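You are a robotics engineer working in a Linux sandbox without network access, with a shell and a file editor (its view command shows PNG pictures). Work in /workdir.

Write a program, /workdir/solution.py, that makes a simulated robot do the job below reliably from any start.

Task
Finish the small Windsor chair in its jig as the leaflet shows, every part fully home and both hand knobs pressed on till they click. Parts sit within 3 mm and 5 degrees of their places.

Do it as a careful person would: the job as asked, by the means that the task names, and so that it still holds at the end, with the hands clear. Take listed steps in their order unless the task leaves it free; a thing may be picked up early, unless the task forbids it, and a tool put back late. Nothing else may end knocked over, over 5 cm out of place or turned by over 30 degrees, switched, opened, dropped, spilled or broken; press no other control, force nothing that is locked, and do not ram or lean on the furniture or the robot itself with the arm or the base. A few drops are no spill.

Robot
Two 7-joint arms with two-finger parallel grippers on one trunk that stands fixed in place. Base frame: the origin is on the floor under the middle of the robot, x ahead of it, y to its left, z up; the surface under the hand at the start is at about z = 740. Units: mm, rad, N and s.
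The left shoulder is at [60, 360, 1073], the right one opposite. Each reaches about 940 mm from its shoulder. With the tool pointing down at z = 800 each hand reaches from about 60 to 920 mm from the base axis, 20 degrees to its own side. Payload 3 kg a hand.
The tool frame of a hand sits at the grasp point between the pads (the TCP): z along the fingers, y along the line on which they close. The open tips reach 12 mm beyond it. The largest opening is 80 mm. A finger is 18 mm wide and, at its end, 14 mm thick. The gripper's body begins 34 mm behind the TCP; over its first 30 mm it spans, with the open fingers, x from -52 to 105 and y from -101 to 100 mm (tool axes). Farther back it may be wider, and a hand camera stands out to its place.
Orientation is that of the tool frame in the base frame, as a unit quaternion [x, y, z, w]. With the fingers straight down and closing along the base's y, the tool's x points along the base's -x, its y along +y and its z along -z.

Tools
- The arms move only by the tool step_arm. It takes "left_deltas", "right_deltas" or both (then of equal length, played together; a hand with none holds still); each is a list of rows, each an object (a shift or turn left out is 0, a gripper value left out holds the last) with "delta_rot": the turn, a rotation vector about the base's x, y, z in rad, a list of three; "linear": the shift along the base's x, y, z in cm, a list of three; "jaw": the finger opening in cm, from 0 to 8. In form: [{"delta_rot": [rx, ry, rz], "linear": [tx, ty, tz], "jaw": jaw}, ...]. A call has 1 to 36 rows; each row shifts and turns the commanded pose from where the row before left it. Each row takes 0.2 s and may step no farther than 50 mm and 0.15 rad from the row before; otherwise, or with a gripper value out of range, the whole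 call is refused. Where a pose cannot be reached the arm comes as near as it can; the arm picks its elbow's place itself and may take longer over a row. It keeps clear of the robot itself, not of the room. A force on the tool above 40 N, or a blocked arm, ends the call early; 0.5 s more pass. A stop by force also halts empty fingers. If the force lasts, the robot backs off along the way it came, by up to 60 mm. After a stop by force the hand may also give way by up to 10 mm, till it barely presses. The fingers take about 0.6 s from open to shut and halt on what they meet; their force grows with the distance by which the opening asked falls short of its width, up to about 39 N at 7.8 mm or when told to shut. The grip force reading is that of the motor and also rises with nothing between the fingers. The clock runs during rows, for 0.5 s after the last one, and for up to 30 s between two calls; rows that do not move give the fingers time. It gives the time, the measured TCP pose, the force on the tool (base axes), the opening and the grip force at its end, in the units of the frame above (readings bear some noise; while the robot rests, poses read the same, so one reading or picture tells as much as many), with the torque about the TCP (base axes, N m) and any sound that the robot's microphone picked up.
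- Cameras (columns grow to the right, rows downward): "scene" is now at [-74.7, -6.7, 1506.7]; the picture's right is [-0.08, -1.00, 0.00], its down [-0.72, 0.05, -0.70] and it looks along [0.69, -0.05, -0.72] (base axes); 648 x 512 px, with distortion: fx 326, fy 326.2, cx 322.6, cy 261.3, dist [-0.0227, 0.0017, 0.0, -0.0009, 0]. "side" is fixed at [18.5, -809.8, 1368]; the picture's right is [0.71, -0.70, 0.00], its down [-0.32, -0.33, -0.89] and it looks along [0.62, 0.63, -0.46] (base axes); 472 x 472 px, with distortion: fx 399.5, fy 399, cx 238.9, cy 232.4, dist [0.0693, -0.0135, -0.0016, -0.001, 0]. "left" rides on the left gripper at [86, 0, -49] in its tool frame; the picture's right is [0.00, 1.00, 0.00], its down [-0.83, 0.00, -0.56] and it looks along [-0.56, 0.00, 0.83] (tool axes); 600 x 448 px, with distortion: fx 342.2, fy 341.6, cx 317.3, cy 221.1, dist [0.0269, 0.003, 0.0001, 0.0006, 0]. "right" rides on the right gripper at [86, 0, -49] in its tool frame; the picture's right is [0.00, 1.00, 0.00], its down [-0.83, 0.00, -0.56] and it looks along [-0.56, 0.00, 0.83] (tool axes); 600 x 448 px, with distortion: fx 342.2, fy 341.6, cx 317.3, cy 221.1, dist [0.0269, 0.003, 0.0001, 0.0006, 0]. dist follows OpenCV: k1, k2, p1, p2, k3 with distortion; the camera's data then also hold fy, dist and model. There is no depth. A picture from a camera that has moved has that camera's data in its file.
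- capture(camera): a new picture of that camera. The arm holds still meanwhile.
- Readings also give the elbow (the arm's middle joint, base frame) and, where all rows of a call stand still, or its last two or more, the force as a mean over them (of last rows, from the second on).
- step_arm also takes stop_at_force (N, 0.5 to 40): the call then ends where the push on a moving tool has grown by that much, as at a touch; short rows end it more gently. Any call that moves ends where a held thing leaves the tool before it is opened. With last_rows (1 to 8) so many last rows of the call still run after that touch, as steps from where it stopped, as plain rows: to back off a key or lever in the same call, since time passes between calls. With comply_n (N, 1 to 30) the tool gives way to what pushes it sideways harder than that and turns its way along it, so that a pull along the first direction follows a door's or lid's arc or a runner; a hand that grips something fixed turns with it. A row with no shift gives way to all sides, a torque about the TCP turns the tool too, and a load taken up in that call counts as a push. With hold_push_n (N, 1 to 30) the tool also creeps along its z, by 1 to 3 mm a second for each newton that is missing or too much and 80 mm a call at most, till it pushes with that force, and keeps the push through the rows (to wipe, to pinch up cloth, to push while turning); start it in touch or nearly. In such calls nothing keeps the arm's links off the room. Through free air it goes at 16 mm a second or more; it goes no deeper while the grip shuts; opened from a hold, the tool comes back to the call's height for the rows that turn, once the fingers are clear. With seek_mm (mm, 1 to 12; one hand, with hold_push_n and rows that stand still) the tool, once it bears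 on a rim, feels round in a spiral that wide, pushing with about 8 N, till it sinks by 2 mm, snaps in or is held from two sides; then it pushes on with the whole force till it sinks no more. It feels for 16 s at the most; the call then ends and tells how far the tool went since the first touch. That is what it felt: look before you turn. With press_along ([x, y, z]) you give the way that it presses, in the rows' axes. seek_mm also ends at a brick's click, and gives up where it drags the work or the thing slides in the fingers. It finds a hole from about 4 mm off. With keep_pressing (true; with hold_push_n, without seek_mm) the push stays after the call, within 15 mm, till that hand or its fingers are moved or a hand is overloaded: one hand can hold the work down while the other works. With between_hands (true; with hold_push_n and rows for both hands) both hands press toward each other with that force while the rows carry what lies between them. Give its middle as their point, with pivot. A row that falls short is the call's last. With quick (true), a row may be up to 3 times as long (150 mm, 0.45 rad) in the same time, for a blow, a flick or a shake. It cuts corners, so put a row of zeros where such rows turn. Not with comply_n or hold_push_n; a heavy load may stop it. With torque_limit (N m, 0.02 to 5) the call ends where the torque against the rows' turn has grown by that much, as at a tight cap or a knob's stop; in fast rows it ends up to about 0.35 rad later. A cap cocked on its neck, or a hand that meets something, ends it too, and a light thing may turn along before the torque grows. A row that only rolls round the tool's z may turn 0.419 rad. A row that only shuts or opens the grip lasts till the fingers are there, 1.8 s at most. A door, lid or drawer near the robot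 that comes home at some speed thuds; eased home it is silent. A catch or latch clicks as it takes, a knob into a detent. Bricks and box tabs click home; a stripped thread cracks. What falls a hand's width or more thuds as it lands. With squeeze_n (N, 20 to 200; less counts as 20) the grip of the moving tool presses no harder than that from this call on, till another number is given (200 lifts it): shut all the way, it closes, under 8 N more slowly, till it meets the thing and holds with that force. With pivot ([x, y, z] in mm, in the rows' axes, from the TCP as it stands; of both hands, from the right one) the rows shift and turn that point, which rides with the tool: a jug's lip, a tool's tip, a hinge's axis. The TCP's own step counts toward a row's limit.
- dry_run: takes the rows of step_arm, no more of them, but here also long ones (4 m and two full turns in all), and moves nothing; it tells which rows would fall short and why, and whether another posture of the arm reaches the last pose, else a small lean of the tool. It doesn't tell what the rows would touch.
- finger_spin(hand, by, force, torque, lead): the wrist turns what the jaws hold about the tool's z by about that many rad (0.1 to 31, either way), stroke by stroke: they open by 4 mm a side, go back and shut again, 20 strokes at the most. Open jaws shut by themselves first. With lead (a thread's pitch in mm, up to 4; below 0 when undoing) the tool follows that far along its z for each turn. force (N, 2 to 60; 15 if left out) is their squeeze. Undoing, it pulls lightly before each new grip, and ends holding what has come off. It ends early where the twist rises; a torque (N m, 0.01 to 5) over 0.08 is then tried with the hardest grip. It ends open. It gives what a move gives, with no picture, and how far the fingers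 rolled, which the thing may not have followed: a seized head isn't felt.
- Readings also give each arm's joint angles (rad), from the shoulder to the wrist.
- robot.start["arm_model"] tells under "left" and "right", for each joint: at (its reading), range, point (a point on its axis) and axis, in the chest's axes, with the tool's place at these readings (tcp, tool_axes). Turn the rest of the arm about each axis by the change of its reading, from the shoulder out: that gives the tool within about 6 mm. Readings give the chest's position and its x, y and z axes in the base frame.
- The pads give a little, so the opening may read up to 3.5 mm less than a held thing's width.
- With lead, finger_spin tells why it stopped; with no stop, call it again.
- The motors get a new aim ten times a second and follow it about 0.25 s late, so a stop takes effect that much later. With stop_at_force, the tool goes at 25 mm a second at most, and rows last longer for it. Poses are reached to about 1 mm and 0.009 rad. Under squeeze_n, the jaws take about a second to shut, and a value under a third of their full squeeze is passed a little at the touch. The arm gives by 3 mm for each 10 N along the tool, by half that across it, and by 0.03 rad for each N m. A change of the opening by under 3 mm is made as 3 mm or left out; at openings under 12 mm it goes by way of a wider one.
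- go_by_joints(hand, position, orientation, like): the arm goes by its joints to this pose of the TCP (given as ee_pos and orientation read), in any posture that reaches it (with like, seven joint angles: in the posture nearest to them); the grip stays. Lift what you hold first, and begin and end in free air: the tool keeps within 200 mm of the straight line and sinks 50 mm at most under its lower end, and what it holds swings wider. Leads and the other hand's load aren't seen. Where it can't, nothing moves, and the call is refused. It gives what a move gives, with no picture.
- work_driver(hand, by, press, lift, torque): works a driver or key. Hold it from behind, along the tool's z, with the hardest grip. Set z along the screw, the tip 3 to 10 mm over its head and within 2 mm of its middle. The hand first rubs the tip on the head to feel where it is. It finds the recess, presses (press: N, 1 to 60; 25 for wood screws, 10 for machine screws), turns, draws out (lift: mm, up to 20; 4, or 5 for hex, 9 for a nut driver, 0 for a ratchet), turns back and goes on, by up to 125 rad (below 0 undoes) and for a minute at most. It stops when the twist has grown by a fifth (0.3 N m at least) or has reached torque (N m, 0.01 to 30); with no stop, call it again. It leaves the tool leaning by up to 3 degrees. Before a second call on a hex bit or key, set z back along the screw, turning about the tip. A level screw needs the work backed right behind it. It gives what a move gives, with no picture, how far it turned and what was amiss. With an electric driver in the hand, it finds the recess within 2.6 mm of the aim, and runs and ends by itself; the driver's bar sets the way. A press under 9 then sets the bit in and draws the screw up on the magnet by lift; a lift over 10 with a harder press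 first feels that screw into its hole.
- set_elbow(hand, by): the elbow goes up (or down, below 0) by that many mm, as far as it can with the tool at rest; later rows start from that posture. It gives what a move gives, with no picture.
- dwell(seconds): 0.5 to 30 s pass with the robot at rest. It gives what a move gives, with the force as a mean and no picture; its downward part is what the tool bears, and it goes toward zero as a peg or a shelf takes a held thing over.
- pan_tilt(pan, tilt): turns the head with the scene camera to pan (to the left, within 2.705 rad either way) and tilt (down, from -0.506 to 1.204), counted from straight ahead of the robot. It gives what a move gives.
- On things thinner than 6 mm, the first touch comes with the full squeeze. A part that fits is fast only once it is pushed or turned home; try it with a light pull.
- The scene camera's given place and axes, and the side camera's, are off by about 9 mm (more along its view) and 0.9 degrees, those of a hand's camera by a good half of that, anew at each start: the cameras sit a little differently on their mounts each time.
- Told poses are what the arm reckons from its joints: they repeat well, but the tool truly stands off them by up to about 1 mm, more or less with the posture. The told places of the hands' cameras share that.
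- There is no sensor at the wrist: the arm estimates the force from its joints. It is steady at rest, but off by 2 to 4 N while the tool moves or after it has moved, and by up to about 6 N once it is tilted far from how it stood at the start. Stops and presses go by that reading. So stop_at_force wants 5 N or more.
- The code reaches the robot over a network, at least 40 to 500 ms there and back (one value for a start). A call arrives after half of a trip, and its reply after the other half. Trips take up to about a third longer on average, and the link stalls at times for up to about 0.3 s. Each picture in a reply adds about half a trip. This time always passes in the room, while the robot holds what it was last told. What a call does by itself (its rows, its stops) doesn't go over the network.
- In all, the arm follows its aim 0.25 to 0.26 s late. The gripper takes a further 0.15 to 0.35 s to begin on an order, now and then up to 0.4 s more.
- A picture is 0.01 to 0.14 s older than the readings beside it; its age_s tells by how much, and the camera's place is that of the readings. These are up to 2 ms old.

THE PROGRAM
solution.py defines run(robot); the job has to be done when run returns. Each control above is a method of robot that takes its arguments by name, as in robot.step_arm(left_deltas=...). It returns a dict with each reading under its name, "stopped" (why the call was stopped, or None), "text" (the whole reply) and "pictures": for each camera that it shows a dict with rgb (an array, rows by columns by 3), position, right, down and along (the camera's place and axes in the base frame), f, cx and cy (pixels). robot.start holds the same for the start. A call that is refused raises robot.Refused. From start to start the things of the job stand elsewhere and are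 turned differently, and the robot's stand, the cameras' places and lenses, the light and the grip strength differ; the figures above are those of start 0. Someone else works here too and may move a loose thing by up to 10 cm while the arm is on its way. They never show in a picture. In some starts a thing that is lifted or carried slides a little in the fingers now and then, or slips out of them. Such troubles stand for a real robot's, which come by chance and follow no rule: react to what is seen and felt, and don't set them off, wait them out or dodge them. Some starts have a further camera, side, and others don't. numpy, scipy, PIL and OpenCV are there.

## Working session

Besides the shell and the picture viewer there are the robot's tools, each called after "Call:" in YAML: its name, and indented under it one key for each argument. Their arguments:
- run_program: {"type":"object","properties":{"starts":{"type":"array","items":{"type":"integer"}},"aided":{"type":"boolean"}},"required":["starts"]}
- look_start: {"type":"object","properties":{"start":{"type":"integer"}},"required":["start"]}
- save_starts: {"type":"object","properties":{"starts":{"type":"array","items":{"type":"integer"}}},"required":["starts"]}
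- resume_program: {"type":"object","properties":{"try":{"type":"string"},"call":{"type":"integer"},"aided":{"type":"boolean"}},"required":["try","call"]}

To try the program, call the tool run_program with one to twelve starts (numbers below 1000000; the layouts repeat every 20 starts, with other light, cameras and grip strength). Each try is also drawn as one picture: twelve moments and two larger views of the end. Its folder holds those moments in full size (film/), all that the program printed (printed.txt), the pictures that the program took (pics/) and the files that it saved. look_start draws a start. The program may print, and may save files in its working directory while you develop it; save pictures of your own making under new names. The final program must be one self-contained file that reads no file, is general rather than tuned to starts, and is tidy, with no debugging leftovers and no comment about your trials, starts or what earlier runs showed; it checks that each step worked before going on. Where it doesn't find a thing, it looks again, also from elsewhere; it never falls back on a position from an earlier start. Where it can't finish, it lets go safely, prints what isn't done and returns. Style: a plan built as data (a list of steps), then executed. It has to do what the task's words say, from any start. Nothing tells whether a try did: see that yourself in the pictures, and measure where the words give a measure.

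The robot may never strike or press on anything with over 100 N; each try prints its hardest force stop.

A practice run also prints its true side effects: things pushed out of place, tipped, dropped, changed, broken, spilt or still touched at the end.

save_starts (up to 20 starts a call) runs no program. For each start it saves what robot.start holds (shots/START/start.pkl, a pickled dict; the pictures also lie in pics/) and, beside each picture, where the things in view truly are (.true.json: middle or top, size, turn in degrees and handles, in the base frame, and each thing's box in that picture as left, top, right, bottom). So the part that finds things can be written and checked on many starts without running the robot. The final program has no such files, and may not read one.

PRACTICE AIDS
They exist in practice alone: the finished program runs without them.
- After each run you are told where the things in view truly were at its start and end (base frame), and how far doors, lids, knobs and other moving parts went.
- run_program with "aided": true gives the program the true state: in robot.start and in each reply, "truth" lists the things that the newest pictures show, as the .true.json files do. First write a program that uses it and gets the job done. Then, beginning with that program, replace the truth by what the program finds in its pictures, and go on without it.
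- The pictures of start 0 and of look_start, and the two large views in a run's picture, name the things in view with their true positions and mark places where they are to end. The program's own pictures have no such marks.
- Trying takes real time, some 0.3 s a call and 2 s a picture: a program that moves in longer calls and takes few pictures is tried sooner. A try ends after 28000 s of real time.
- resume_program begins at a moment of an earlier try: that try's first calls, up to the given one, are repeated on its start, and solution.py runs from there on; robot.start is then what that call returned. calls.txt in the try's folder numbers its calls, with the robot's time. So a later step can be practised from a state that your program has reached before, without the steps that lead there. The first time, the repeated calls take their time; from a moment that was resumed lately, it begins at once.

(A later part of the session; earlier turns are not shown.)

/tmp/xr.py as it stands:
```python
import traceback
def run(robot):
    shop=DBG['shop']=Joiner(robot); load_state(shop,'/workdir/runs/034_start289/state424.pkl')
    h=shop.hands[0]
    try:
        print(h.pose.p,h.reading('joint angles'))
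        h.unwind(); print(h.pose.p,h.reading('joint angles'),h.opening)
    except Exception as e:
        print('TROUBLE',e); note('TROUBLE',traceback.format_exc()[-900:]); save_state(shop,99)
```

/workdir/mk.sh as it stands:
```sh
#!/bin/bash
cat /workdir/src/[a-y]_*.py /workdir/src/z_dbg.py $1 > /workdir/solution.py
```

View /workdir/v.png

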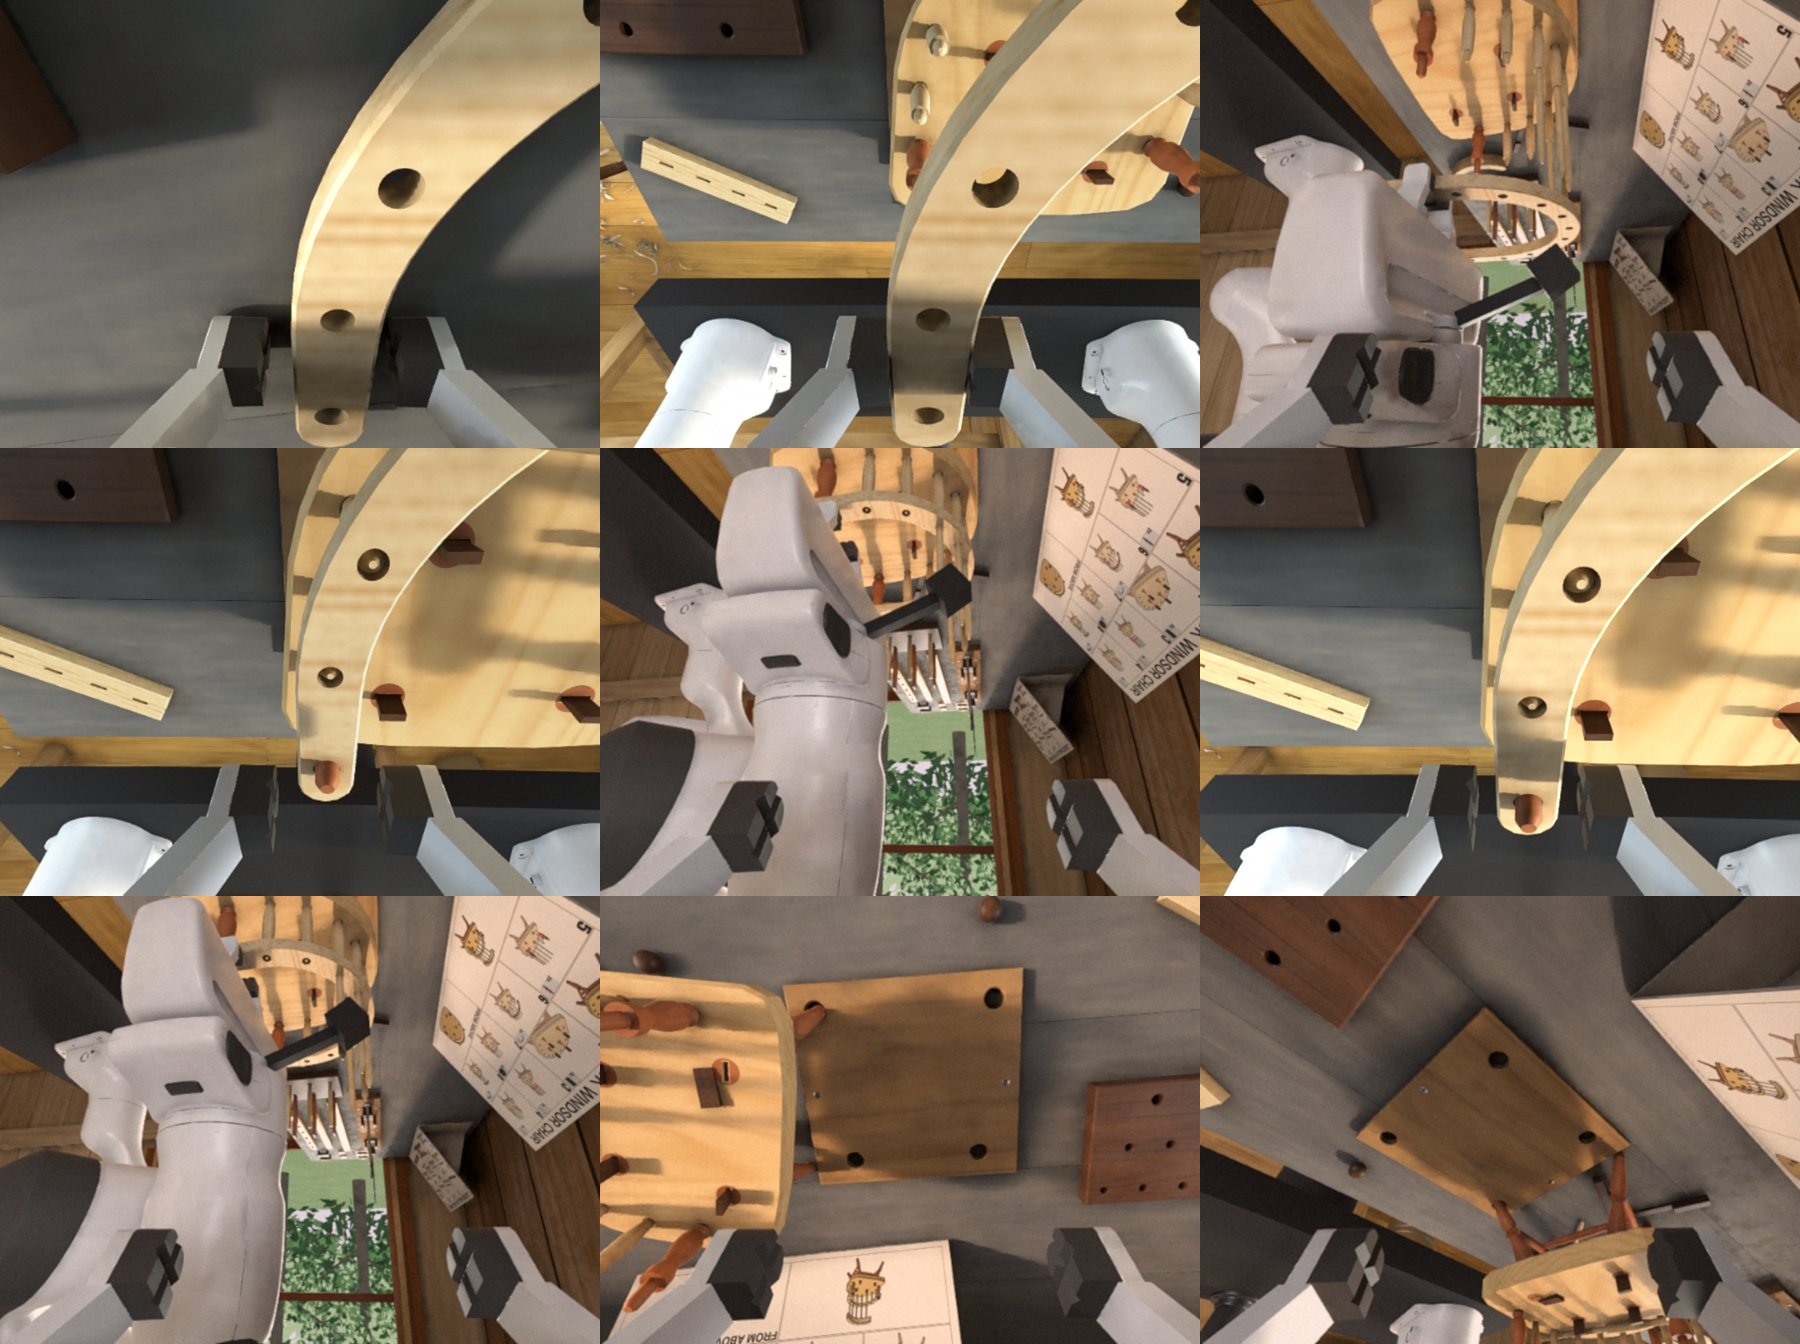

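```bash
cd /workdir; cp solution.py sol_x6_041.py; cat > solution.py <<'E'
def run(robot):
    s = robot.start
    print({k: s[k] for k in s if k.startswith("right_") and "elbow" not in k})
E
grep -h "set " runs/0{36,41}_start*/log.txt | grep -E " (5[5-9]|6[0-9])\.[0-9]? ?\] yaw" | cut -c1-150 | head -60; cat res.sh; cat xr.py
```

```text
[649 1123s cpu167] set 0.83 [-0.1  0.2 56.1] yaw 0.2 lean [ 0.  -0.1] off [-0.14  0.17  0.13] [0.83, 0.82]
[687 1183s cpu170] set 0.83 [-19.6 -88.   68.5] yaw -10.0 lean [0. 0.] off [ 0.41 -0.01  0.48] [0.9, 0.64, 0.78]
[743 1340s cpu304] set 0.91 [-19.   87.4  69.4] yaw -20.0 lean [-0. -0.] off [ 0.97 -0.61  1.41] [0.9, 0.94]
[753 1353s cpu305] set 0.90 [-19.7  87.1  68.4] yaw -20.0 lean [-0. -0.] off [ 0.28 -0.88  0.35] [0.9, 0.9]
[551 773s cpu86] set 0.78 [ 0.2  0.4 56.7] yaw -0.1 lean [ 0.3 -0.3] off [0.21 0.44 0.67] [0.77, 0.81, 0.75]
[585 814s cpu89] set 0.87 [-19.9 -87.6  68.3] yaw 10.0 lean [0. 0.] off [0.07 0.45 0.33] [0.9, 0.97, 0.69]
[623 865s cpu92] set 0.96 [-19.5  87.3  68.4] yaw -10.0 lean [-0. -0.] off [ 0.46 -0.7   0.41] [0.97, 0.97, 0.89]
[645 897s cpu150] set 0.83 [-0.4 -0.1 55.8] yaw -0.3 lean [ 0.  -0.1] off [-0.36 -0.06 -0.23] [0.87, 0.87, 0.73]
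[681 939s cpu153] set 0.91 [-19.  -88.1  68.3] yaw -10.0 lean [0.  0.1] off [ 1.   -0.08  0.32] [0.9, 0.95, 0.89]
[771 1092s cpu212] set 0.94 [-20.2  87.9  68.5] yaw 10.0 lean [0.  0.1] off [-0.24 -0.1   0.53] [0.95, 0.9]
[590 1079s cpu90] set 0.84 [-0.   0.7 56.5] yaw 0.0 lean [ 0.2 -0.4] off [-0.02  0.68  0.49] [0.8, 0.88, 0.83]
[625 1141s cpu93] set 0.83 [-19.5 -87.7  68.4] yaw -10.0 lean [0. 0.] off [0.5  0.27 0.38] [0.96, 0.53, 0.7]
[661 1199s cpu98] set 0.86 [-19.9  87.   68.4] yaw -10.0 lean [ 0. -0.] off [ 0.14 -0.95  0.45] [0.91, 0.83, 0.72]
[552 976s cpu86] set 0.86 [ 0.1 -0.3 55.6] yaw -0.3 lean [ 0.1 -0.1] off [ 0.07 -0.35 -0.4 ] [0.85, 0.92, 0.8]
[588 1042s cpu93] set 0.83 [-20.1 -88.   68.6] yaw -10.0 lean [-0.  0.] off [-0.09  0.01  0.6 ] [0.92, 0.83, 0.51]
[630 1121s cpu100] set 0.75 [-20.   87.6  68.7] yaw 10.0 lean [0.  0.1] off [-0.01 -0.41  0.7 ] [0.77, 0.64]
[542 881s cpu85] set 0.86 [ 0.3 -0.2 55.6] yaw -0.2 lean [-0. -0.] off [ 0.29 -0.22 -0.44] [0.89, 0.92, 0.77]
[579 936s cpu88] set 0.96 [-19.6 -87.8  68.7] yaw 10.0 lean [0. 0.] off [0.41 0.16 0.71] [0.94, 1.0, 1.0]
[616 994s cpu92] set 0.78 [-19.7  87.4  68.3] yaw 10.0 lean [-0. -0.] off [ 0.26 -0.55  0.35] [0.93, 0.22]
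[554 734s cpu89] set 0.87 [-0.5 -0.7 55.3] yaw -0.1 lean [ 0.1 -0.3] off [-0.46 -0.67 -0.72] [0.88, 0.97, 0.76]
[589 781s cpu92] set 0.79 [-19.  -87.5  68. ] yaw -20.0 lean [0. 0.] off [0.96 0.46 0.02] [0.84, 0.82, 0.53]
[624 821s cpu94] set 0.83 [-19.3  87.1  69.3] yaw -10.0 lean [ 0.1 -0.1] off [ 0.68 -0.86  1.34] [0.83, 0.79, 0.87]
[633 830s cpu95] set 0.80 [-19.1  87.1  68.1] yaw -10.0 lean [ 0.1 -0.1] off [ 0.89 -0.91  0.11] [0.81, 0.76, 0.84]
[595 963s cpu133] set 0.85 [-0.2 -0.6 55.3] yaw -0.6 lean [-0.1 -0.2] off [-0.17 -0.65 -0.72] [0.82, 0.91, 0.82]
[630 1012s cpu135] set 0.93 [-19.5 -87.9  68.3] yaw 10.0 lean [ 0. -0.] off [0.45 0.06 0.32] [0.98, 0.85, 0.86]
[686 1091s cpu141] set 0.80 [-19.9  88.2  69.7] yaw 10.0 lean [0.  0.1] off [0.07 0.22 1.72] [0.87, 0.61, 0.74]
[696 1103s cpu141] set 0.83 [-19.5  87.8  68.3] yaw 10.0 lean [0. 0.] off [ 0.52 -0.23  0.3 ] [0.91, 0.57, 0.71]
[578 786s cpu90] set 0.87 [-0.9 -0.8 55.3] yaw -0.1 lean [ 0.1 -0.1] off [-0.94 -0.83 -0.75] [0.95, 0.87, 0.74]
[610 825s cpu93] set 0.87 [-20.  -87.8  68.2] yaw 10.0 lean [ 0. -0.] off [-0.03  0.21  0.25] [0.95, 0.89, 0.58]
[635 935s cpu96] set 0.82 [-0.5 -0.6 55.4] yaw -0.0 lean [0.2 0. ] off [-0.54 -0.65 -0.58] [0.89, 0.84, 0.71]
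[671 985s cpu99] set 0.95 [-20.  -87.6  68.2] yaw 10.0 lean [-0. -0.] off [0.04 0.43 0.23] [0.94, 1.0, 0.95]
[704 1028s cpu101] set 0.88 [-19.3  87.7  67.9] yaw 10.0 lean [-0. -0.] off [ 0.73 -0.34 -0.07] [0.88, 0.92, 0.85]
[603 961s cpu97] set 0.77 [-0.3 -0.5 55.5] yaw -0.4 lean [ 0.1 -0. ] off [-0.34 -0.45 -0.5 ] [0.73, 0.88, 0.7]
[640 1019s cpu100] set 0.92 [-19.7 -88.3  68.1] yaw -20.0 lean [ 0. -0.] off [ 0.31 -0.33  0.11] [0.93, 1.0, 0.82]
[675 1079s cpu106] set 0.92 [-19.8  87.6  68.2] yaw -20.0 lean [-0. -0.] off [ 0.22 -0.39  0.18] [0.95, 0.86, 0.89]
[626 888s cpu98] set 0.69 [-0.9  0.1 56.3] yaw 0.0 lean [-0.1 -0.3] off [-0.91  0.08  0.31] [0.76, 0.71, 0.44]
[661 928s cpu101] set 0.95 [-20.  -88.   69.1] yaw 10.0 lean [ 0.  -0.1] off [-0.04 -0.04  1.12] [0.94, 0.8, 0.87]
[695 968s cpu103] set 0.95 [-19.5  87.6  68.7] yaw 10.0 lean [-0.  0.] off [ 0.49 -0.42  0.7 ] [0.96, 0.96, 0.92]
[521 709s cpu80] set 0.62 [-1.3 -1.2 56.9] yaw -0.1 lean [ 0.4 -0.6] off [-1.32 -1.16  0.95] [0.62, 0.66, 0.57]
[557 752s cpu82] set 0.81 [-19.3 -88.3  68.1] yaw -10.0 lean [-0.  0.] off [ 0.69 -0.31  0.12] [0.85, 0.86, 0.61]
[595 802s cpu88] set 0.74 [-19.7  88.1  68.5] yaw 10.0 lean [ 0.  -0.1] off [0.26 0.15 0.54] [0.78, 0.88, 0.35]
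[573 850s cpu82] set 0.77 [-0.3 -0.9 55.7] yaw 0.2 lean [ 0.  -0.3] off [-0.26 -0.91 -0.34] [0.63, 0.82, 0.8]
[606 898s cpu85] set 0.80 [-19.6 -88.3  68.5] yaw -10.0 lean [-0.  0.] off [ 0.4  -0.29  0.51] [0.86, 0.74, 0.64]
[642 946s cpu90] set 0.87 [-19.6  86.9  68.2] yaw -10.0 lean [-0.   0.1] off [ 0.44 -1.09  0.18] [0.92, 0.79, 0.81]
[550 723s cpu81] set 0.85 [-0.1 -0.  55.6] yaw -0.6 lean [ 0.1 -0.2] off [-0.12 -0.03 -0.39] [0.84, 0.9, 0.81]
[585 771s cpu88] set 0.71 [-19.4 -88.6  68.4] yaw -10.0 lean [ 0.1 -0. ] off [ 0.57 -0.63  0.37] [0.88, 0.5, 0.36]
[630 836s cpu95] set 0.91 [-19.5  87.3  68.3] yaw 10.0 lean [ 0.1 -0.1] off [ 0.47 -0.67  0.3 ] [0.94, 0.91, 0.79]
[567 854s cpu80] set 0.85 [ 0.1 -0.3 55.3] yaw -0.2 lean [-0.  -0.2] off [ 0.14 -0.32 -0.67] [0.83, 0.88]
[601 902s cpu82] set 0.94 [-19.4 -87.5  68.7] yaw 10.0 lean [0. 0.] off [0.64 0.53 0.66] [0.95, 0.91, 0.91]
[639 959s cpu86] set 0.83 [-19.7  87.4  68.4] yaw 10.0 lean [ 0. -0.] off [ 0.27 -0.58  0.42] [0.97, 0.48, 0.72]
[549 864s cpu77] set 0.74 [ 1.4  0.7 59. ] yaw 0.0 lean [-0.4 -0. ] off [1.42 0.67 2.97] [0.48, 0.92, 0.83]
[556 880s cpu78] set 0.72 [ 1.7  0.3 58.7] yaw 0.1 lean [-0.7  0. ] off [1.71 0.29 2.67] [0.49, 0.89, 0.78]
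[551 736s cpu77] set 0.86 [-0.2 -0.4 55.4] yaw -0.3 lean [-0.  -0.2] off [-0.18 -0.35 -0.58] [0.86, 0.91, 0.83]
[585 777s cpu80] set 0.90 [-19.5 -87.4  68.2] yaw 10.0 lean [-0.  0.] off [0.48 0.61 0.2 ] [0.95, 0.93, 0.7]
[615 813s cpu83] set 0.89 [-19.6  87.5  68. ] yaw 20.0 lean [ 0. -0.] off [ 0.37 -0.46 -0.02] [0.86, 0.96, 0.93]
[563 870s cpu80] set 0.80 [-1.  -0.4 55.7] yaw -0.1 lean [-0.1  0. ] off [-1.02 -0.38 -0.28] [0.83, 0.81, 0.71]
[597 918s cpu82] set 0.84 [-19.1 -87.1  69.6] yaw 10.0 lean [0. 0.] off [0.86 0.91 1.65] [0.94, 0.71, 0.69]
[606 929s cpu82] set 0.96 [-20.  -87.4  68.6] yaw 10.0 lean [ 0. -0.] off [0.   0.55 0.58] [0.96, 0.95, 0.97]
[641 982s cpu86] set 0.89 [-19.6  87.3  68.5] yaw -10.0 lean [0.1 0. ] off [ 0.39 -0.7   0.5 ] [0.87, 0.93, 0.93]
[627 1038s cpu87] set 0.80 [-0.5 -0.4 55.4] yaw -0.0 lean [-0.1 -0.2] off [-0.46 -0.37 -0.63] [0.89, 0.75, 0.73]
#!/bin/bash
# res.sh <run dir> <steps done> : builds a solution that resumes from that state; prints the call number
n=$(grep "STATE $2\$" runs/$1/log.txt | tail -1 | sed 's/\[\([0-9]*\) .*/\1/')
f=$(printf "/workdir/runs/$1/state%03d.pkl" $n)
cat > /tmp/xr.py <<F
import traceback
def run(robot):
    shop=DBG['shop']=Joiner(robot); load_state(shop,'$f')
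    try:
        for k,step in list(enumerate(PLAN))[$2:${3:-99}]:
            shop.do(step); save_state(shop,k+1)
    except Exception as e:
        print('TROUBLE',step.name,e); note('TROUBLE',traceback.format_exc()[-600:])
F
./mk.sh /tmp/xr.py; echo call $n
import traceback
def run(robot):
    shop=DBG['shop']=Joiner(robot); load_state(shop,'/workdir/runs/022_start130/state688.pkl')
    t=shop.loose(CREST)[0]; t.lost=t.fallen=True; t.measured=False; t.pose=Pose(t.pose.p-(70,0,0))
    try:
        shop.do(PLAN[-1]); shop.withdraw(); print('DONE')
    except Exception as e:
        print('TROUBLE',e); note('TROUBLE',traceback.format_exc()[-900:]); save_state(shop,99)
```

Call:
resume_program:
  try: "041_start321"
  call: 549

```text
start 321: the program ran to its end; ended at 867 s after 0 calls; force stops 0; side effects: none; picture: runs/042_start321/film.png
truly, at the start (base frame, mm): long spindle middle [665.0, 350.0, 835.0], turned -89.0 degrees; long spindle middle [666.0, 305.0, 835.0], turned -89.0 degrees; long spindle middle [666.0, 260.0, 835.0], turned -89.0 degrees; long spindle middle [667.0, 215.0, 835.0], turned -89.0 degrees; long spindle middle [667.0, 170.0, 835.0], turned -89.0 degrees; short spindle middle [610.0, 327.0, 789.0], turned -89.0 degrees; short spindle middle [611.0, 282.0, 789.0], turned -89.0 degrees; short spindle middle [612.0, 237.0, 789.0], turned -89.0 degrees; short spindle middle [612.0, 192.0, 789.0], turned -89.0 degrees; arm post middle [556.0, 304.0, 793.0], turned -89.0 degrees; arm post middle [557.0, 214.0, 793.0], turned -89.0 degrees; bent arm rail middle [585.0, -377.0, 752.0], turned 79.0 degrees; curved crest rail middle [390.0, -434.0, 755.0], turned 19.0 degrees; walnut leg wedge middle [419.0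, 330.0, 759.0], turned -118.0 degrees; walnut leg wedge middle [401.0, 295.0, 759.0], turned -118.0 degrees; walnut leg wedge middle [382.0, 260.0, 759.0], turned -118.0 degrees
truly, at the end (base frame, mm): long spindle middle [595.0, 6.0, 946.0], turned -120.0 degrees; long spindle middle [611.0, -20.0, 946.0], turned -160.0 degrees; long spindle middle [616.0, -50.0, 946.0], turned 179.0 degrees; long spindle middle [611.0, -80.0, 946.0], turned 158.0 degrees; long spindle middle [596.0, -107.0, 946.0], turned -73.0 degrees; short spindle middle [569.0, -129.0, 900.0], turned 28.0 degrees; short spindle middle [568.0, 28.0, 900.0], turned -1.0 degrees; short spindle middle [534.0, 37.0, 900.0], turned -118.0 degrees; short spindle middle [535.0, -138.0, 900.0], turned -173.0 degrees; arm post middle [492.0, 37.0, 904.0], turned -119.0 degrees; arm post middle [493.0, -139.0, 904.0], turned -97.0 degrees; bent arm rail middle [549.0, -50.0, 937.0], turned -90.0 degrees; curved crest rail middle [390.0, -434.0, 755.0], turned 19.0 degrees; walnut leg wedge middle [555.0, -87.0, 877.0], turned -90.0 degrees; walnut leg wedge middle [554.0, -15.0, 877.0], turned -89.0 degrees; walnut leg wedge middle [471.0, -103.0, 878.0], turned -90.0 degrees
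{'right_ee_pos': [510.9, 37.0, 974.1], 'right_orientation': [1.0, 0.0, -0.007, -0.002], 'right_contact_force': [0.8, 0.1, -0.7], 'right_wrist_torque': [0.1, 0.07, -0.18], 'right_opening': 29.7, 'right_gripper_force': 0.0, 'right_joint angles': [0.586, 0.269, 0.14, 1.977, -0.031, 0.908, -2.402]}
```

```bash
cd /workdir; cp sol_037.py solution.py; cat dev.py | head -60; grep -n "def case" -A12 src/z_dbg.py; sed -n 1,22p runs/041_start321/log.txt | cut -c1-220; grep -n "DISCS" src/*.py
```

```text
import pickle,glob,sys,time,os
_src=''.join(open(f).read() for f in sorted(glob.glob('/workdir/src/[a-z]_*.py')))
open('/tmp/all_src.py','w').write(_src)
exec(compile(_src,'/tmp/all_src.py','exec'))
np.set_printoptions(suppress=True,linewidth=200,precision=2)
def ld(f):
    r=pickle.load(open(f,'rb')); return list(r['pictures'].values())[0] if 'pictures' in r else r
DBG['log']='print'
def ps_(p): return '%s yaw %.2f z-axis %s'%(np.round(p.p,2),p.yaw,np.round(np.degrees(p.R[:2,2]),2))
def overlay(v,items,s=4,pad=15):
    px=[v.project(p(sh.points)) for sh,p in items]; px=np.concatenate(px); H,W=v.rgb.shape[:2]
    a=np.clip(px.min(0)-pad,0,[W-9,H-9]).astype(int); b=np.clip(px.max(0)+pad,a+8,[W,H]).astype(int)
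    im=cv2.resize(np.clip(v.rgb[a[1]:b[1],a[0]:b[0],::-1],0,255).astype(np.uint8),None,fx=s,fy=s,interpolation=cv2.INTER_CUBIC)
    for sh,p in items:
        P,n,f,w=v.edges(sh,p,1.5)
        for q,ww,g in zip(v.project(p(P)),w,f):
            cv2.circle(im,tuple(np.round(((q-a+.5)*s-.5)*8).astype(int).tolist()),8,(0,255,0) if ww>.5 and np.linalg.norm(q-g)<.9 else (0,0,255),-1,cv2.LINE_AA,3)
    return im[::-1,::-1]
def sheet(ims,out,width=1600):
    rows=[[]]
    for i in ims:
        i=i[:,:width]
        if rows[-1] and sum(j.shape[1] for j in rows[-1])+i.shape[1]>width: rows.append([])
        rows[-1].append(i)
    R=[]
    for r in rows:
        h=max(i.shape[0] for i in r); x=np.hstack([np.pad(i,((0,h-i.shape[0]),(0,0),(0,0))) for i in r]); R.append(x)
    w=max(x.shape[1] for x in R)
    cv2.imwrite(out,np.vstack([np.pad(x,((0,0),(0,w-x.shape[1]),(0,0))) for x in R]))
def ortho(v,z,area,res):
    P=np.stack(np.broadcast_arrays(np.arange(area[1],area[0],-res)[:,None],np.arange(area[3],area[2],-res)[None],z),-1)
    uv=v.project(P); return (v.sample(v.rgb,uv)*v.shows(P)[...,None]).astype(np.uint8)[:,:,::-1].copy()

class FakeRobot:
    start={}
def shop_at(f):
    sh=Workshop(FakeRobot()); load_state(sh,f); return sh
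def rgb(v): return v.rgb.astype(np.uint8)[::-1,::-1,::-1]
def cost(shape,pose,views):
    e=[]
    for v in views:
        E=v.edges(shape,pose,1.5); r=((v.project(pose(E[0]))-E[2])*E[1]).sum(1); e.append(np.minimum(r*r,1)*E[3]+(1-E[3]))
    return np.concatenate(e).mean()
def tune(make,p0,pose,views,step,freedom=FLAT):
    p=np.array(p0,float)
    for it in range(3):
        for k in range(len(p)):
            c=[]
            for d in (-2,-1,0,1,2):
                q=p.copy(); q[k]+=d*step[k]/(1+it); sh=make(*q); po,_=fit(sh,pose,views,freedom,reach=3); c.append((cost(sh,po,views),d,q,po))
            _,_,p,pose=min(c,key=lambda c:c[:2])
    return p,round(float(cost(make(*p),pose,views)),2),ps(pose)
import re
def events(run,pat):
    """(dir, step name, call, line) of log lines"""
    for f in sorted(glob.glob(f'runs/{run}/log.txt')):
        name=None
        for l in open(f):
            m=re.search(r'== (.*?) (left|right) ',l)
            if m: name=m.group(1)
29:def case(what, thing, hand, expected, views, backdrop, pose):
30-    pickle.dump(dict(what=what, kind=sname(thing), tool=pk(hand.pose), expected=pk(expected), pose=pk(pose), backdrop=backdrop.tag if len(views) > 2 else None,
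31-                     views=[(v.tag, pk(v.pose), cv2.imencode('.png', np.minimum(v.depth, 65000).astype(np.uint16))[1]) for v in views[:2]]), open('case%03d.pkl' % DBG['calls'], 'wb'))
32-def truth(h, name):
33-    return [(np.round(h.base(t['centre']), 1).tolist(), t['yaw'], t['tilt']) for t in h.readings.get('truth', []) if name in t['name']]
34-SHAPES = dict(SEAT=SEAT, JIG=JIG, RACK=RACK, BLOCK=BLOCK, REST=REST, LEAFLET=LEAFLET, OTHER_KIT=OTHER_KIT, UNEXPLORED=UNEXPLORED)
35-KINDS = dict(WEDGE=WEDGE, LONG=LONG, SHORT=SHORT, POST=POST, RAIL=RAIL, KNOB=KNOB, CREST=CREST)
36-SHAPES.update({k: v.shape for k, v in KINDS.items()})
37-def sname(t): return [k for k, v in SHAPES.items() if v.solids is t.shape.solids][0]
38-def save_state(shop, tag=None):
39-    s = dict(calls=DBG['calls'], tag=tag, readings={k: v for k, v in shop.hands[0].readings.items() if k not in ('pictures', 'arm_model')}, hands=[(pk(h.base), pk(h.mount)) for h in shop.hands],
40-             things=[(sname(t), pk(t.pose), shop.things.index(t.holder) if t.holder in shop.things else None, t.home) for t in shop.things], measured=[t.measured for t in shop.things], flags=[(t.lost, t.fallen, t.upturned) for t in shop.things], top=shop.top and shop.top.points[np.unique(shop.top.convex_hull)], worker=[getattr(shop, 'worker', None) is h for h in shop.hands])
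41-    pickle.dump(s, open('state%03d.pkl' % DBG['calls'], 'wb')); note('STATE', tag)
[3 4s cpu1] seat 0.65 [515.  -47.5   0. ] yaw 0.0 lean [0. 0.]
[30 32s cpu2] calibrated [511.2 -50.7 874.5] yaw 0.1 lean [0. 0.] [ 0.18  0.39  1.95  0.   -0.01 -0.  ]
[71 77s cpu5] calibrated [510.4 -50.6 875.1] yaw 0.0 lean [ 0. -0.] [ 3.29 -4.3   1.43  0.01 -0.    0.  ]
[85 96s cpu7] seek [(0.87, [109, -334, -134], 169), (0.57, [101, -345, -132], 117), (0.57, [105, -320, -125], -132)]
[85 96s cpu7] arm rail 0.87
[85 96s cpu8] seek [(0.84, [-95, -465, -135], 109), (0.61, [-88, -461, -135], 138), (0.58, [-103, -466, -135], 78)]
[85 96s cpu8] crest rail 0.84
[85 96s cpu9] seek [(0.84, [-121, 328, -135], -28), (0.67, [-127, 316, -135], -28), (0.65, [-113, 342, -135], -28)]
[85 96s cpu11] wedge 0.87 [-120.7  327.6 -135. ] yaw -28.2 lean [0. 0.]
[85 96s cpu12] seek [(0.64, [99, 309, -135], 1), (0.5, [99, 309, -135], 1), (0.45, [79, 308, -135], 1)]
[85 96s cpu14] long spindle 0.78 [  99.4  308.6 -135. ] yaw 0.7 lean [-0. -0.]
[85 96s cpu14] leaflet 0.94 [ 240. -180.    0.] yaw 3.0 lean [0. 0.]
[85 96s cpu16] seek [(0.65, [-55, -525, -135], 0), (0.47, [-55, -485, -135], 0), (0.43, [-55, -502, -135], 0)]
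[85 96s cpu17] seek [(0.66, [23, -246, -135], -21), (0.51, [35, -216, -135], -21), (0.45, [-78, 446, -135], 90)]
[85 96s cpu18] seek [(0.78, [-128, -244, -135], 0), (0.77, [-151, 88, -135], 0), (0.4, [-229, 207, -135], -4)]
[85 96s cpu18] STATE 0
[91 115s cpu19] inspect wedge 0.86 [-148.9  274.9 -130. ] yaw -28.8 lean [0. 0.] [ 0.2   0.23 -0.  ] ['p088', 'p091']
[91 115s cpu19] inspect wedge 0.89 [-129.9  310.  -130. ] yaw -31.0 lean [0. 0.] [ 0.3   0.06 -0.  ] ['p088', 'p091']
[91 115s cpu19] inspect wedge 0.96 [-110.5  344.8 -131.9] yaw -29.5 lean [-0.3  1. ] [ 0.75 -0.41 -1.89] ['p088', 'p091']
[91 115s cpu19] inspect wedge 1.00 [ -91.3  380.8 -132.4] yaw -27.6 lean [-0.6  0. ] [ 1.07  0.39 -2.45] ['p088', 'p091']
[91 115s cpu19] == wedge 1 of 4 left cost 1.42 tilt 20 [ 0.  0. 30.] az -28 0 
[97 123s cpu20] before grip 0.92 [ 0.09 -0.75  0.38] p097
src/b_kit.py:88:DISCS = Shape([lathe([(-0.01, 9.5), (0, 9.5)], at, 48) for at in LEG_ENDS], LEG_END)
src/e_cal.py:7:        _, guess = search(DISCS.stencil(2, height), [view], (-60, 60, -60, 60), np.arange(-10, 11, 2), 1.5)[0]
src/e_cal.py:8:        seat, _ = fit(DISCS, guess.shifted(height * Z), [view], (10, 10, 15, 0.02, 0.02, 0.05), 8)
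src/e_cal.py:9:        best = max(best, fit(DISCS, seat, [view], FREE, 3), key=lambda f: f[1])
src/g_shop.py:156:        sight = Room(hand, self.in_sight(*without) + [(DISCS, Pose(BENCH * Z))])
src/g_shop.py:187:            score, seat = search(SEAT.stencil(2, height) + DISCS.stencil(2, height), [view],
src/h_job.py:212:        seat, share = fit(DISCS, Pose(), [clear], (1, 1, 0.01, 1e-5, 1e-5, 1e-5), 3, Pose(0 * Z, view.pose.R))
```

```bash
cd /workdir; cat src/c_vision.py | sed -n 1,260p
```

```text
# ---------------------------------------------------------------- pictures

FAR = 1e6


def hues(rgb):
    """The logarithms of brightness, of red over green and of green over blue."""
    return np.log(np.maximum(rgb, 1) + 4) @ np.array([[1 / 3, 1, 0], [1 / 3, -1, 1], [1 / 3, 0, -1]])


class View:
    """A picture with its camera. base is the robot's frame; mount corrects the camera's told place."""

    def __init__(self, picture, base=Pose(), mount=Pose()):
        self.rgb = picture["rgb"].astype(np.float32)
        u, _, vt = np.linalg.svd(np.array([picture["right"], picture["down"], picture["along"]], float).T)
        self.told = Pose(picture["position"], u @ vt)
        self.pose = base * self.told * mount
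        self.focal = np.array([picture["f"], picture.get("fy", picture["f"])], float)
        self.centre = np.array([picture["cx"], picture["cy"]], float)
        self.dist = np.array(picture.get("dist", np.zeros(5)), float)
        self.depth = np.full(self.rgb.shape[:2], FAR, np.float32)

    def project(self, points, pose=None):
        q = (pose or self.pose).local(points)
        x, y = np.moveaxis(np.clip(q[..., :2] / np.maximum(q[..., 2:], 1e-3), -3, 3), -1, 0)
        r2 = np.minimum(x * x + y * y, 3)
        k1, k2, p1, p2, k3 = self.dist
        gain = 1 + r2 * (k1 + r2 * (k2 + r2 * k3))
        return self.centre + self.focal * np.stack([x * gain + 2 * p1 * x * y + p2 * (r2 + 2 * x * x),
                                                    y * gain + 2 * p2 * x * y + p1 * (r2 + 2 * y * y)], -1)

    def sample(self, image, pixels, smooth=cv2.INTER_LINEAR):
        pixels = np.asarray(pixels, np.float32)
        return cv2.remap(image, pixels[..., 0], pixels[..., 1], smooth, borderMode=cv2.BORDER_REPLICATE)

    def colours(self, points, inward=0):
        """The hues at these points, or so many pixels aside from them."""
        return hues(self.sample(self.rgb, (self.project(points) + inward)[None])[0])

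    def shows(self, points):
        """Which points lie in the picture with nothing known in front of them."""
        pixels, depth = self.project(points), self.pose.local(points)[..., 2]
        height, width = self.depth.shape
        inside = ((pixels > 3) & (pixels < (width - 4, height - 4))).all(-1) & (depth > 20)
        u, v = np.moveaxis(np.where(inside[..., None], pixels, 0).round().astype(int), -1, 0)
        return inside & (depth < self.depth[v, u])

    def behind(self, things, rim=2, ahead=0.0):
        """This view without what lies behind the given (shape, pose) pairs, or up to so far ahead of them."""
        faces = np.concatenate([pose(s.contour(pose.local(self.pose.p))[1])
                                for shape, pose in things for s in shape.solids] + [np.zeros((0, 4, 3))])
        corners = self.pose.local(faces)
        order = [k for k in np.argsort(-corners[..., 2].mean(1)) if corners[k, :, 2].min() > 5]
        index = np.full(self.depth.shape, -1, np.int32)
        for k, face in zip(order, self.project(faces[order]).round().astype(np.int32)):
            cv2.fillConvexPoly(index, face, int(k))
        v, u = np.nonzero(index >= 0)
        rays = (np.c_[u, v] - self.centre) / self.focal
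        rays = np.c_[rays / (1 + self.dist[0] * (rays ** 2).sum(1, keepdims=True)), np.ones(len(u))]
        normals, k = np.cross(corners[:, 2] - corners[:, 0], corners[:, 3] - corners[:, 1]), index[v, u]
        reach = (normals * corners[:, 0]).sum(1)[k] / np.minimum((normals[k] * rays).sum(1), -1e-9)
        depth = np.full_like(self.depth, FAR)
        depth[v, u] = np.clip(reach, corners[..., 2].min(1)[k], corners[..., 2].max(1)[k]) - ahead
        view = copy.copy(self)
        view.depth = np.minimum(self.depth, cv2.erode(depth, np.ones((2 * rim + 1,) * 2, np.uint8)))
        return view

    def less(self, backdrop):
        """What has changed since an earlier picture from the same place."""
        gain = np.median((self.rgb + 1) / (backdrop.rgb + 1), axis=(0, 1))
        view = copy.copy(self)
        view.rgb = 50 * np.tanh(np.abs(self.rgb - gain * backdrop.rgb) / 40)
        return view

    def outline(self, shape, pose, spacing=2.0):
        """Points on the thing's silhouette (in its own frame) and the outward directions there (in the picture)."""
        contours = [s.contour(pose.local(self.pose.p)) for s in shape.solids]
        edges, faces = (np.concatenate(c) for c in zip(*contours))
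        ends = self.project(pose(edges))
        along = ends[:, 1] - ends[:, 0]
        reached = np.r_[0, np.cumsum(np.linalg.norm(along, axis=1))]
        marks = np.interp(np.arange(spacing / 2, reached[-1], max(spacing, reached[-1] / 600)),
                          reached, np.arange(len(reached)))
        index, share = marks.astype(int), (marks % 1)[:, None]
        points = edges[index, 0] * (1 - share) + edges[index, 1] * share
        normals = unit(along[index]) @ np.array([[0, 1], [-1, 0]])
        pixels = self.project(pose(points))
        keep = self.shows(pose(points))
        if keep.any():
            corner = pixels[keep].min(0) - 4
            mask = np.zeros((3 * (pixels[keep].max(0) + 4 - corner)).astype(int)[::-1], np.uint8)
            for face in (3 * (self.project(pose(faces)) - corner)).round().astype(np.int32):
                cv2.fillConvexPoly(mask, face, 1)
            u, v = (3 * (pixels[keep] + 1.2 * normals[keep] - corner)).round().astype(int).T
            keep[keep] = mask[v, u] == 0
        return points[keep], normals[keep]

    def edges(self, shape, pose, reach):
        """Seeks the thing's edge across its silhouette: points, directions, pixels found and their weights."""
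        points, normals = self.outline(shape, pose)
        if len(points) == 0:
            return points, normals, normals, np.zeros(0)
        pixels = self.project(pose(points))
        steps = np.arange(-reach - 2, reach + 2.01, 0.25)
        across = pixels[:, None] + steps[:, None] * normals[:, None]
        aside = normals[:, None] @ np.array([[0, 0.8], [-0.8, 0]])
        colours = sum(self.sample(self.rgb, across + k * aside, cv2.INTER_CUBIC) for k in (-1, 0, 1)) / 3
        fall = -4 * ndimage.gaussian_filter1d(colours, 2.5, axis=1, order=1, mode="nearest")
        strength = np.linalg.norm(fall, axis=2) if reach < 1.6 or shape.tint is None else fall @ unit(shape.tint)
        peaks = (strength >= np.roll(strength, 1, 1)) & (strength > np.roll(strength, -1, 1))
        score = np.where(peaks & (np.abs(steps) <= reach), strength, 0) * np.exp(-0.5 * (steps / reach) ** 2)
        rows, best = np.arange(len(points)), score.argmax(1)
        weight = np.where(score[rows, best] > 0, np.clip((strength[rows, best] - 1.5) / 5, 0, 1), 0)
        # The lens blurs light, not pixel values, so the edge lies where the light falls off fastest.
        steepness = np.linalg.norm(fall * np.abs(colours) ** 1.2, axis=2)
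        best = np.clip(np.where(np.abs(steps - steps[best, None]) < 0.8, steepness, -1).argmax(1), 1, len(steps) - 2)
        a, b, c = (steepness[rows, best + k] for k in (-1, 0, 1))
        offset = steps[best] + 0.125 * np.clip((c - a) / np.maximum(2 * b - a - c, 1e-6), -1, 1)
        return points, normals, pixels + offset[:, None] * normals, weight


FLAT = (30, 30, 0.01, 1e-5, 1e-5, 0.5)
FREE = (30, 30, 30, 0.5, 0.5, 0.5)


def misfit(view, pose, edges):
    points, normals, found, weight = edges
    return ((view.project(pose(points)) - found) * normals).sum(1) * np.sqrt(weight)


def fit(shape, pose, views, freedom=FLAT, reach=6.0, frame=None):
    """Moves a shape onto its edges in the views. Gives its pose and the share of its silhouette that is confirmed.

    freedom says how far it may be off: mm along, then rad about, the axes of the frame."""
    frame = frame or Pose(pose.p)
    inside, d = frame.inverse() * pose, np.zeros(6)

    def moved(q):
        return frame * Pose().nudged(q * freedom) * inside

    for r in [r for r in (reach, reach * 0.7, reach * 0.45) if r > 2] + [2, 2, 1.5, 1.2]:
        found = [(v, v.edges(shape, moved(d), r)) for v in views]
        if sum(e[3].sum() for _, e in found) < 5:
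            return pose, 0.0

        def errors(q):
            at = moved(q)
            return np.concatenate([misfit(v, at, e) for v, e in found])

        jacobian = np.stack([errors(d + 1e-4 * k) for k in np.eye(6)], 1) / 1e-4 - errors(d)[:, None] / 1e-4
        for _ in range(4):
            e0 = errors(d)
            weighted = jacobian.T / (1 + (e0 / (0.25 * r)) ** 2) / r ** 2
            d = d - np.linalg.solve(weighted @ jacobian + np.eye(6), weighted @ e0 + d)
    return moved(d), support(shape, moved(d), views)


def likeliest(shape, guesses, views):
    """Of (penalty, pose) guesses that differ little from the first, the pose whose silhouette lies best on edges."""
    penalties, poses = zip(*guesses)
    scores = -len(views) * np.array(penalties, float)
    for view in views:
        points, normals = view.outline(shape, poses[0])
        if len(points) > 5:
            blur = max(0.8, 0.6 * view.focal[0] / np.linalg.norm(poses[0](points) - view.pose.p, axis=1).mean())
            pixels = view.project(np.array([pose(points) for pose in poses]))
            gradient = [ndimage.gaussian_filter(view.rgb, (blur, blur, 0), order) for order in [(0, 1, 0), (1, 0, 0)]]
            fall = sum(normals[:, k, None] * view.sample(gradient[k], pixels) for k in (0, 1))
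            strength = blur * np.linalg.norm(fall, axis=2)
            scores += (strength / (strength + 5)).sum(1) / max(len(points), 30)
    return poses[scores.argmax()]


def support(shape, pose, views):
    """The share of a thing's silhouette that lies on edges in the views."""
    hits = []
    for view in views:
        points, normals, found, weight = view.edges(shape, pose, 1.5)
        hits.append(weight * (np.abs(((view.project(pose(points)) - found) * normals).sum(1)) < 0.9))
    hits = np.concatenate(hits)
    return float(hits.sum() / max(len(hits), 15))


def exposure(shape, pose, views):
    """How much of a thing's silhouette the views show between them, in whole silhouettes."""
    total = 0
    for view in views:
        free = copy.copy(view)
        free.centre, free.depth = view.centre + 500, np.broadcast_to(FAR, np.add(view.depth.shape, 1000))
        total += len(view.outline(shape, pose)[0]) / max(len(free.outline(shape, pose)[0]), 15)
    return total


def likeness(kind, pose, views):
    """How well, from 0 to 1, a part's silhouette is filled with the colour of its wood, which pales in the light."""
    off = [np.full((1, 3), 9.0)]
    for view in views:
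        points, normals = view.outline(kind.shape, pose)
        if len(points):
            inset = max(2.5, 3 * view.focal[0] / np.linalg.norm(pose.p - view.pose.p))
            seen = view.colours(pose(points), -inset * normals) - view.seat_hues
            off.append(seen + np.maximum(seen[:, :1], 0) * (0, 0.2, 0.2) - kind.wood.hues)
    return min(1.0, 2.2 * np.exp(-0.5 * ((np.concatenate(off) / kind.wood.spread) ** 2).sum(1)).mean())


def search(stencil, views, area, yaws, cell=2.5, count=1, earlier=()):
    """Where a thing's level outlines best match the views: a list of (score, pose), the best first.

    stencil holds (polygon, tint) pairs and area is (x from, x to, y from, y to).
    What the earlier views show as well doesn't count."""
    xs, ys = np.arange(area[0], area[1], cell), np.arange(area[2], area[3], cell)
    layers = {}
    for polygon, tint in stencil:
        closed = np.vstack([polygon, polygon[:1]]) if len(polygon) > 2 else np.asarray(polygon, float)
        reached = np.r_[0, np.cumsum(np.linalg.norm(np.diff(closed, axis=0), axis=1))]
        marks = np.interp(np.linspace(0, reached[-1], int(reached[-1] / 1.5) + 1, endpoint=False),
                          reached, np.arange(len(reached)))
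        index = marks.astype(int)
        along = closed[index + 1] - closed[index]
        layers.setdefault((round(float(closed[0, 2]), 1), tint), []).append(
            np.hstack([closed[index] + along * (marks % 1)[:, None], np.cross(unit(along), Z)]))
    layers = {key: np.concatenate(value) for key, value in layers.items()}
    radius = int(max(np.linalg.norm(v[:, :2], axis=1).max() for v in layers.values()) / cell) + 2
    size = [cv2.getOptimalDFTSize(len(a) + 2 * radius) for a in (ys, xs)]
    grid = np.stack(np.meshgrid(area[0] + cell * (np.arange(size[1]) - radius),
                                area[2] + cell * (np.arange(size[0]) - radius)), -1)
    fields = {key: fft.rfft2(new_slopes(views, earlier, grid, *key)) for key in layers}
    total = sum(len(v) for v in layers.values())
    best, best_yaw = np.full((len(ys), len(xs)), -1.0), np.zeros((len(ys), len(xs)))
    for yaw in yaws:
        spectrum = 0
        for key, marks in layers.items():
            column, row, _ = (np.round(marks[:, :3] @ about(Z, yaw).T / cell).astype(int) + radius).T
            kernel = np.zeros((2, *size), np.float32)
            for k, weights in enumerate((marks[:, 3:] @ about(Z, yaw).T).T[:2]):
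                np.add.at(kernel[k], (row, column), weights / total)
            spectrum = spectrum + (fields[key] * np.conj(fft.rfft2(kernel))).sum(0)
        score = fft.irfft2(spectrum, size)[:len(ys), :len(xs)]
        best_yaw[score > best] = yaw
        best = np.maximum(best, score)
    found = []
    for _ in range(count):
        row, column = np.unravel_index(best.argmax(), best.shape)
        found.append((float(best[row, column]), level(xs[column], ys[row], 0, best_yaw[row, column])))
        best[np.hypot(xs - xs[column], ys[:, None] - ys[row]) < 15] = -1
    return found


def slopes(views, grid, height, tint):
    """The direction in which a tint falls off over a level grid, and its full slope, as means over the views."""
    points = np.dstack([grid, np.full(grid.shape[:2], height)])
    total, seen = np.zeros((2, 2, *grid.shape[:2])), 0
    for view in views:
        pixels = view.project(points)
        image = cv2.GaussianBlur(np.sqrt(view.rgb) @ np.float32(unit(tint)), (0, 0), 0.7)
        flat = cv2.GaussianBlur(view.sample(image, pixels), (0, 0), 0.7)
        fall = -np.array(np.gradient(flat)[::-1])
```

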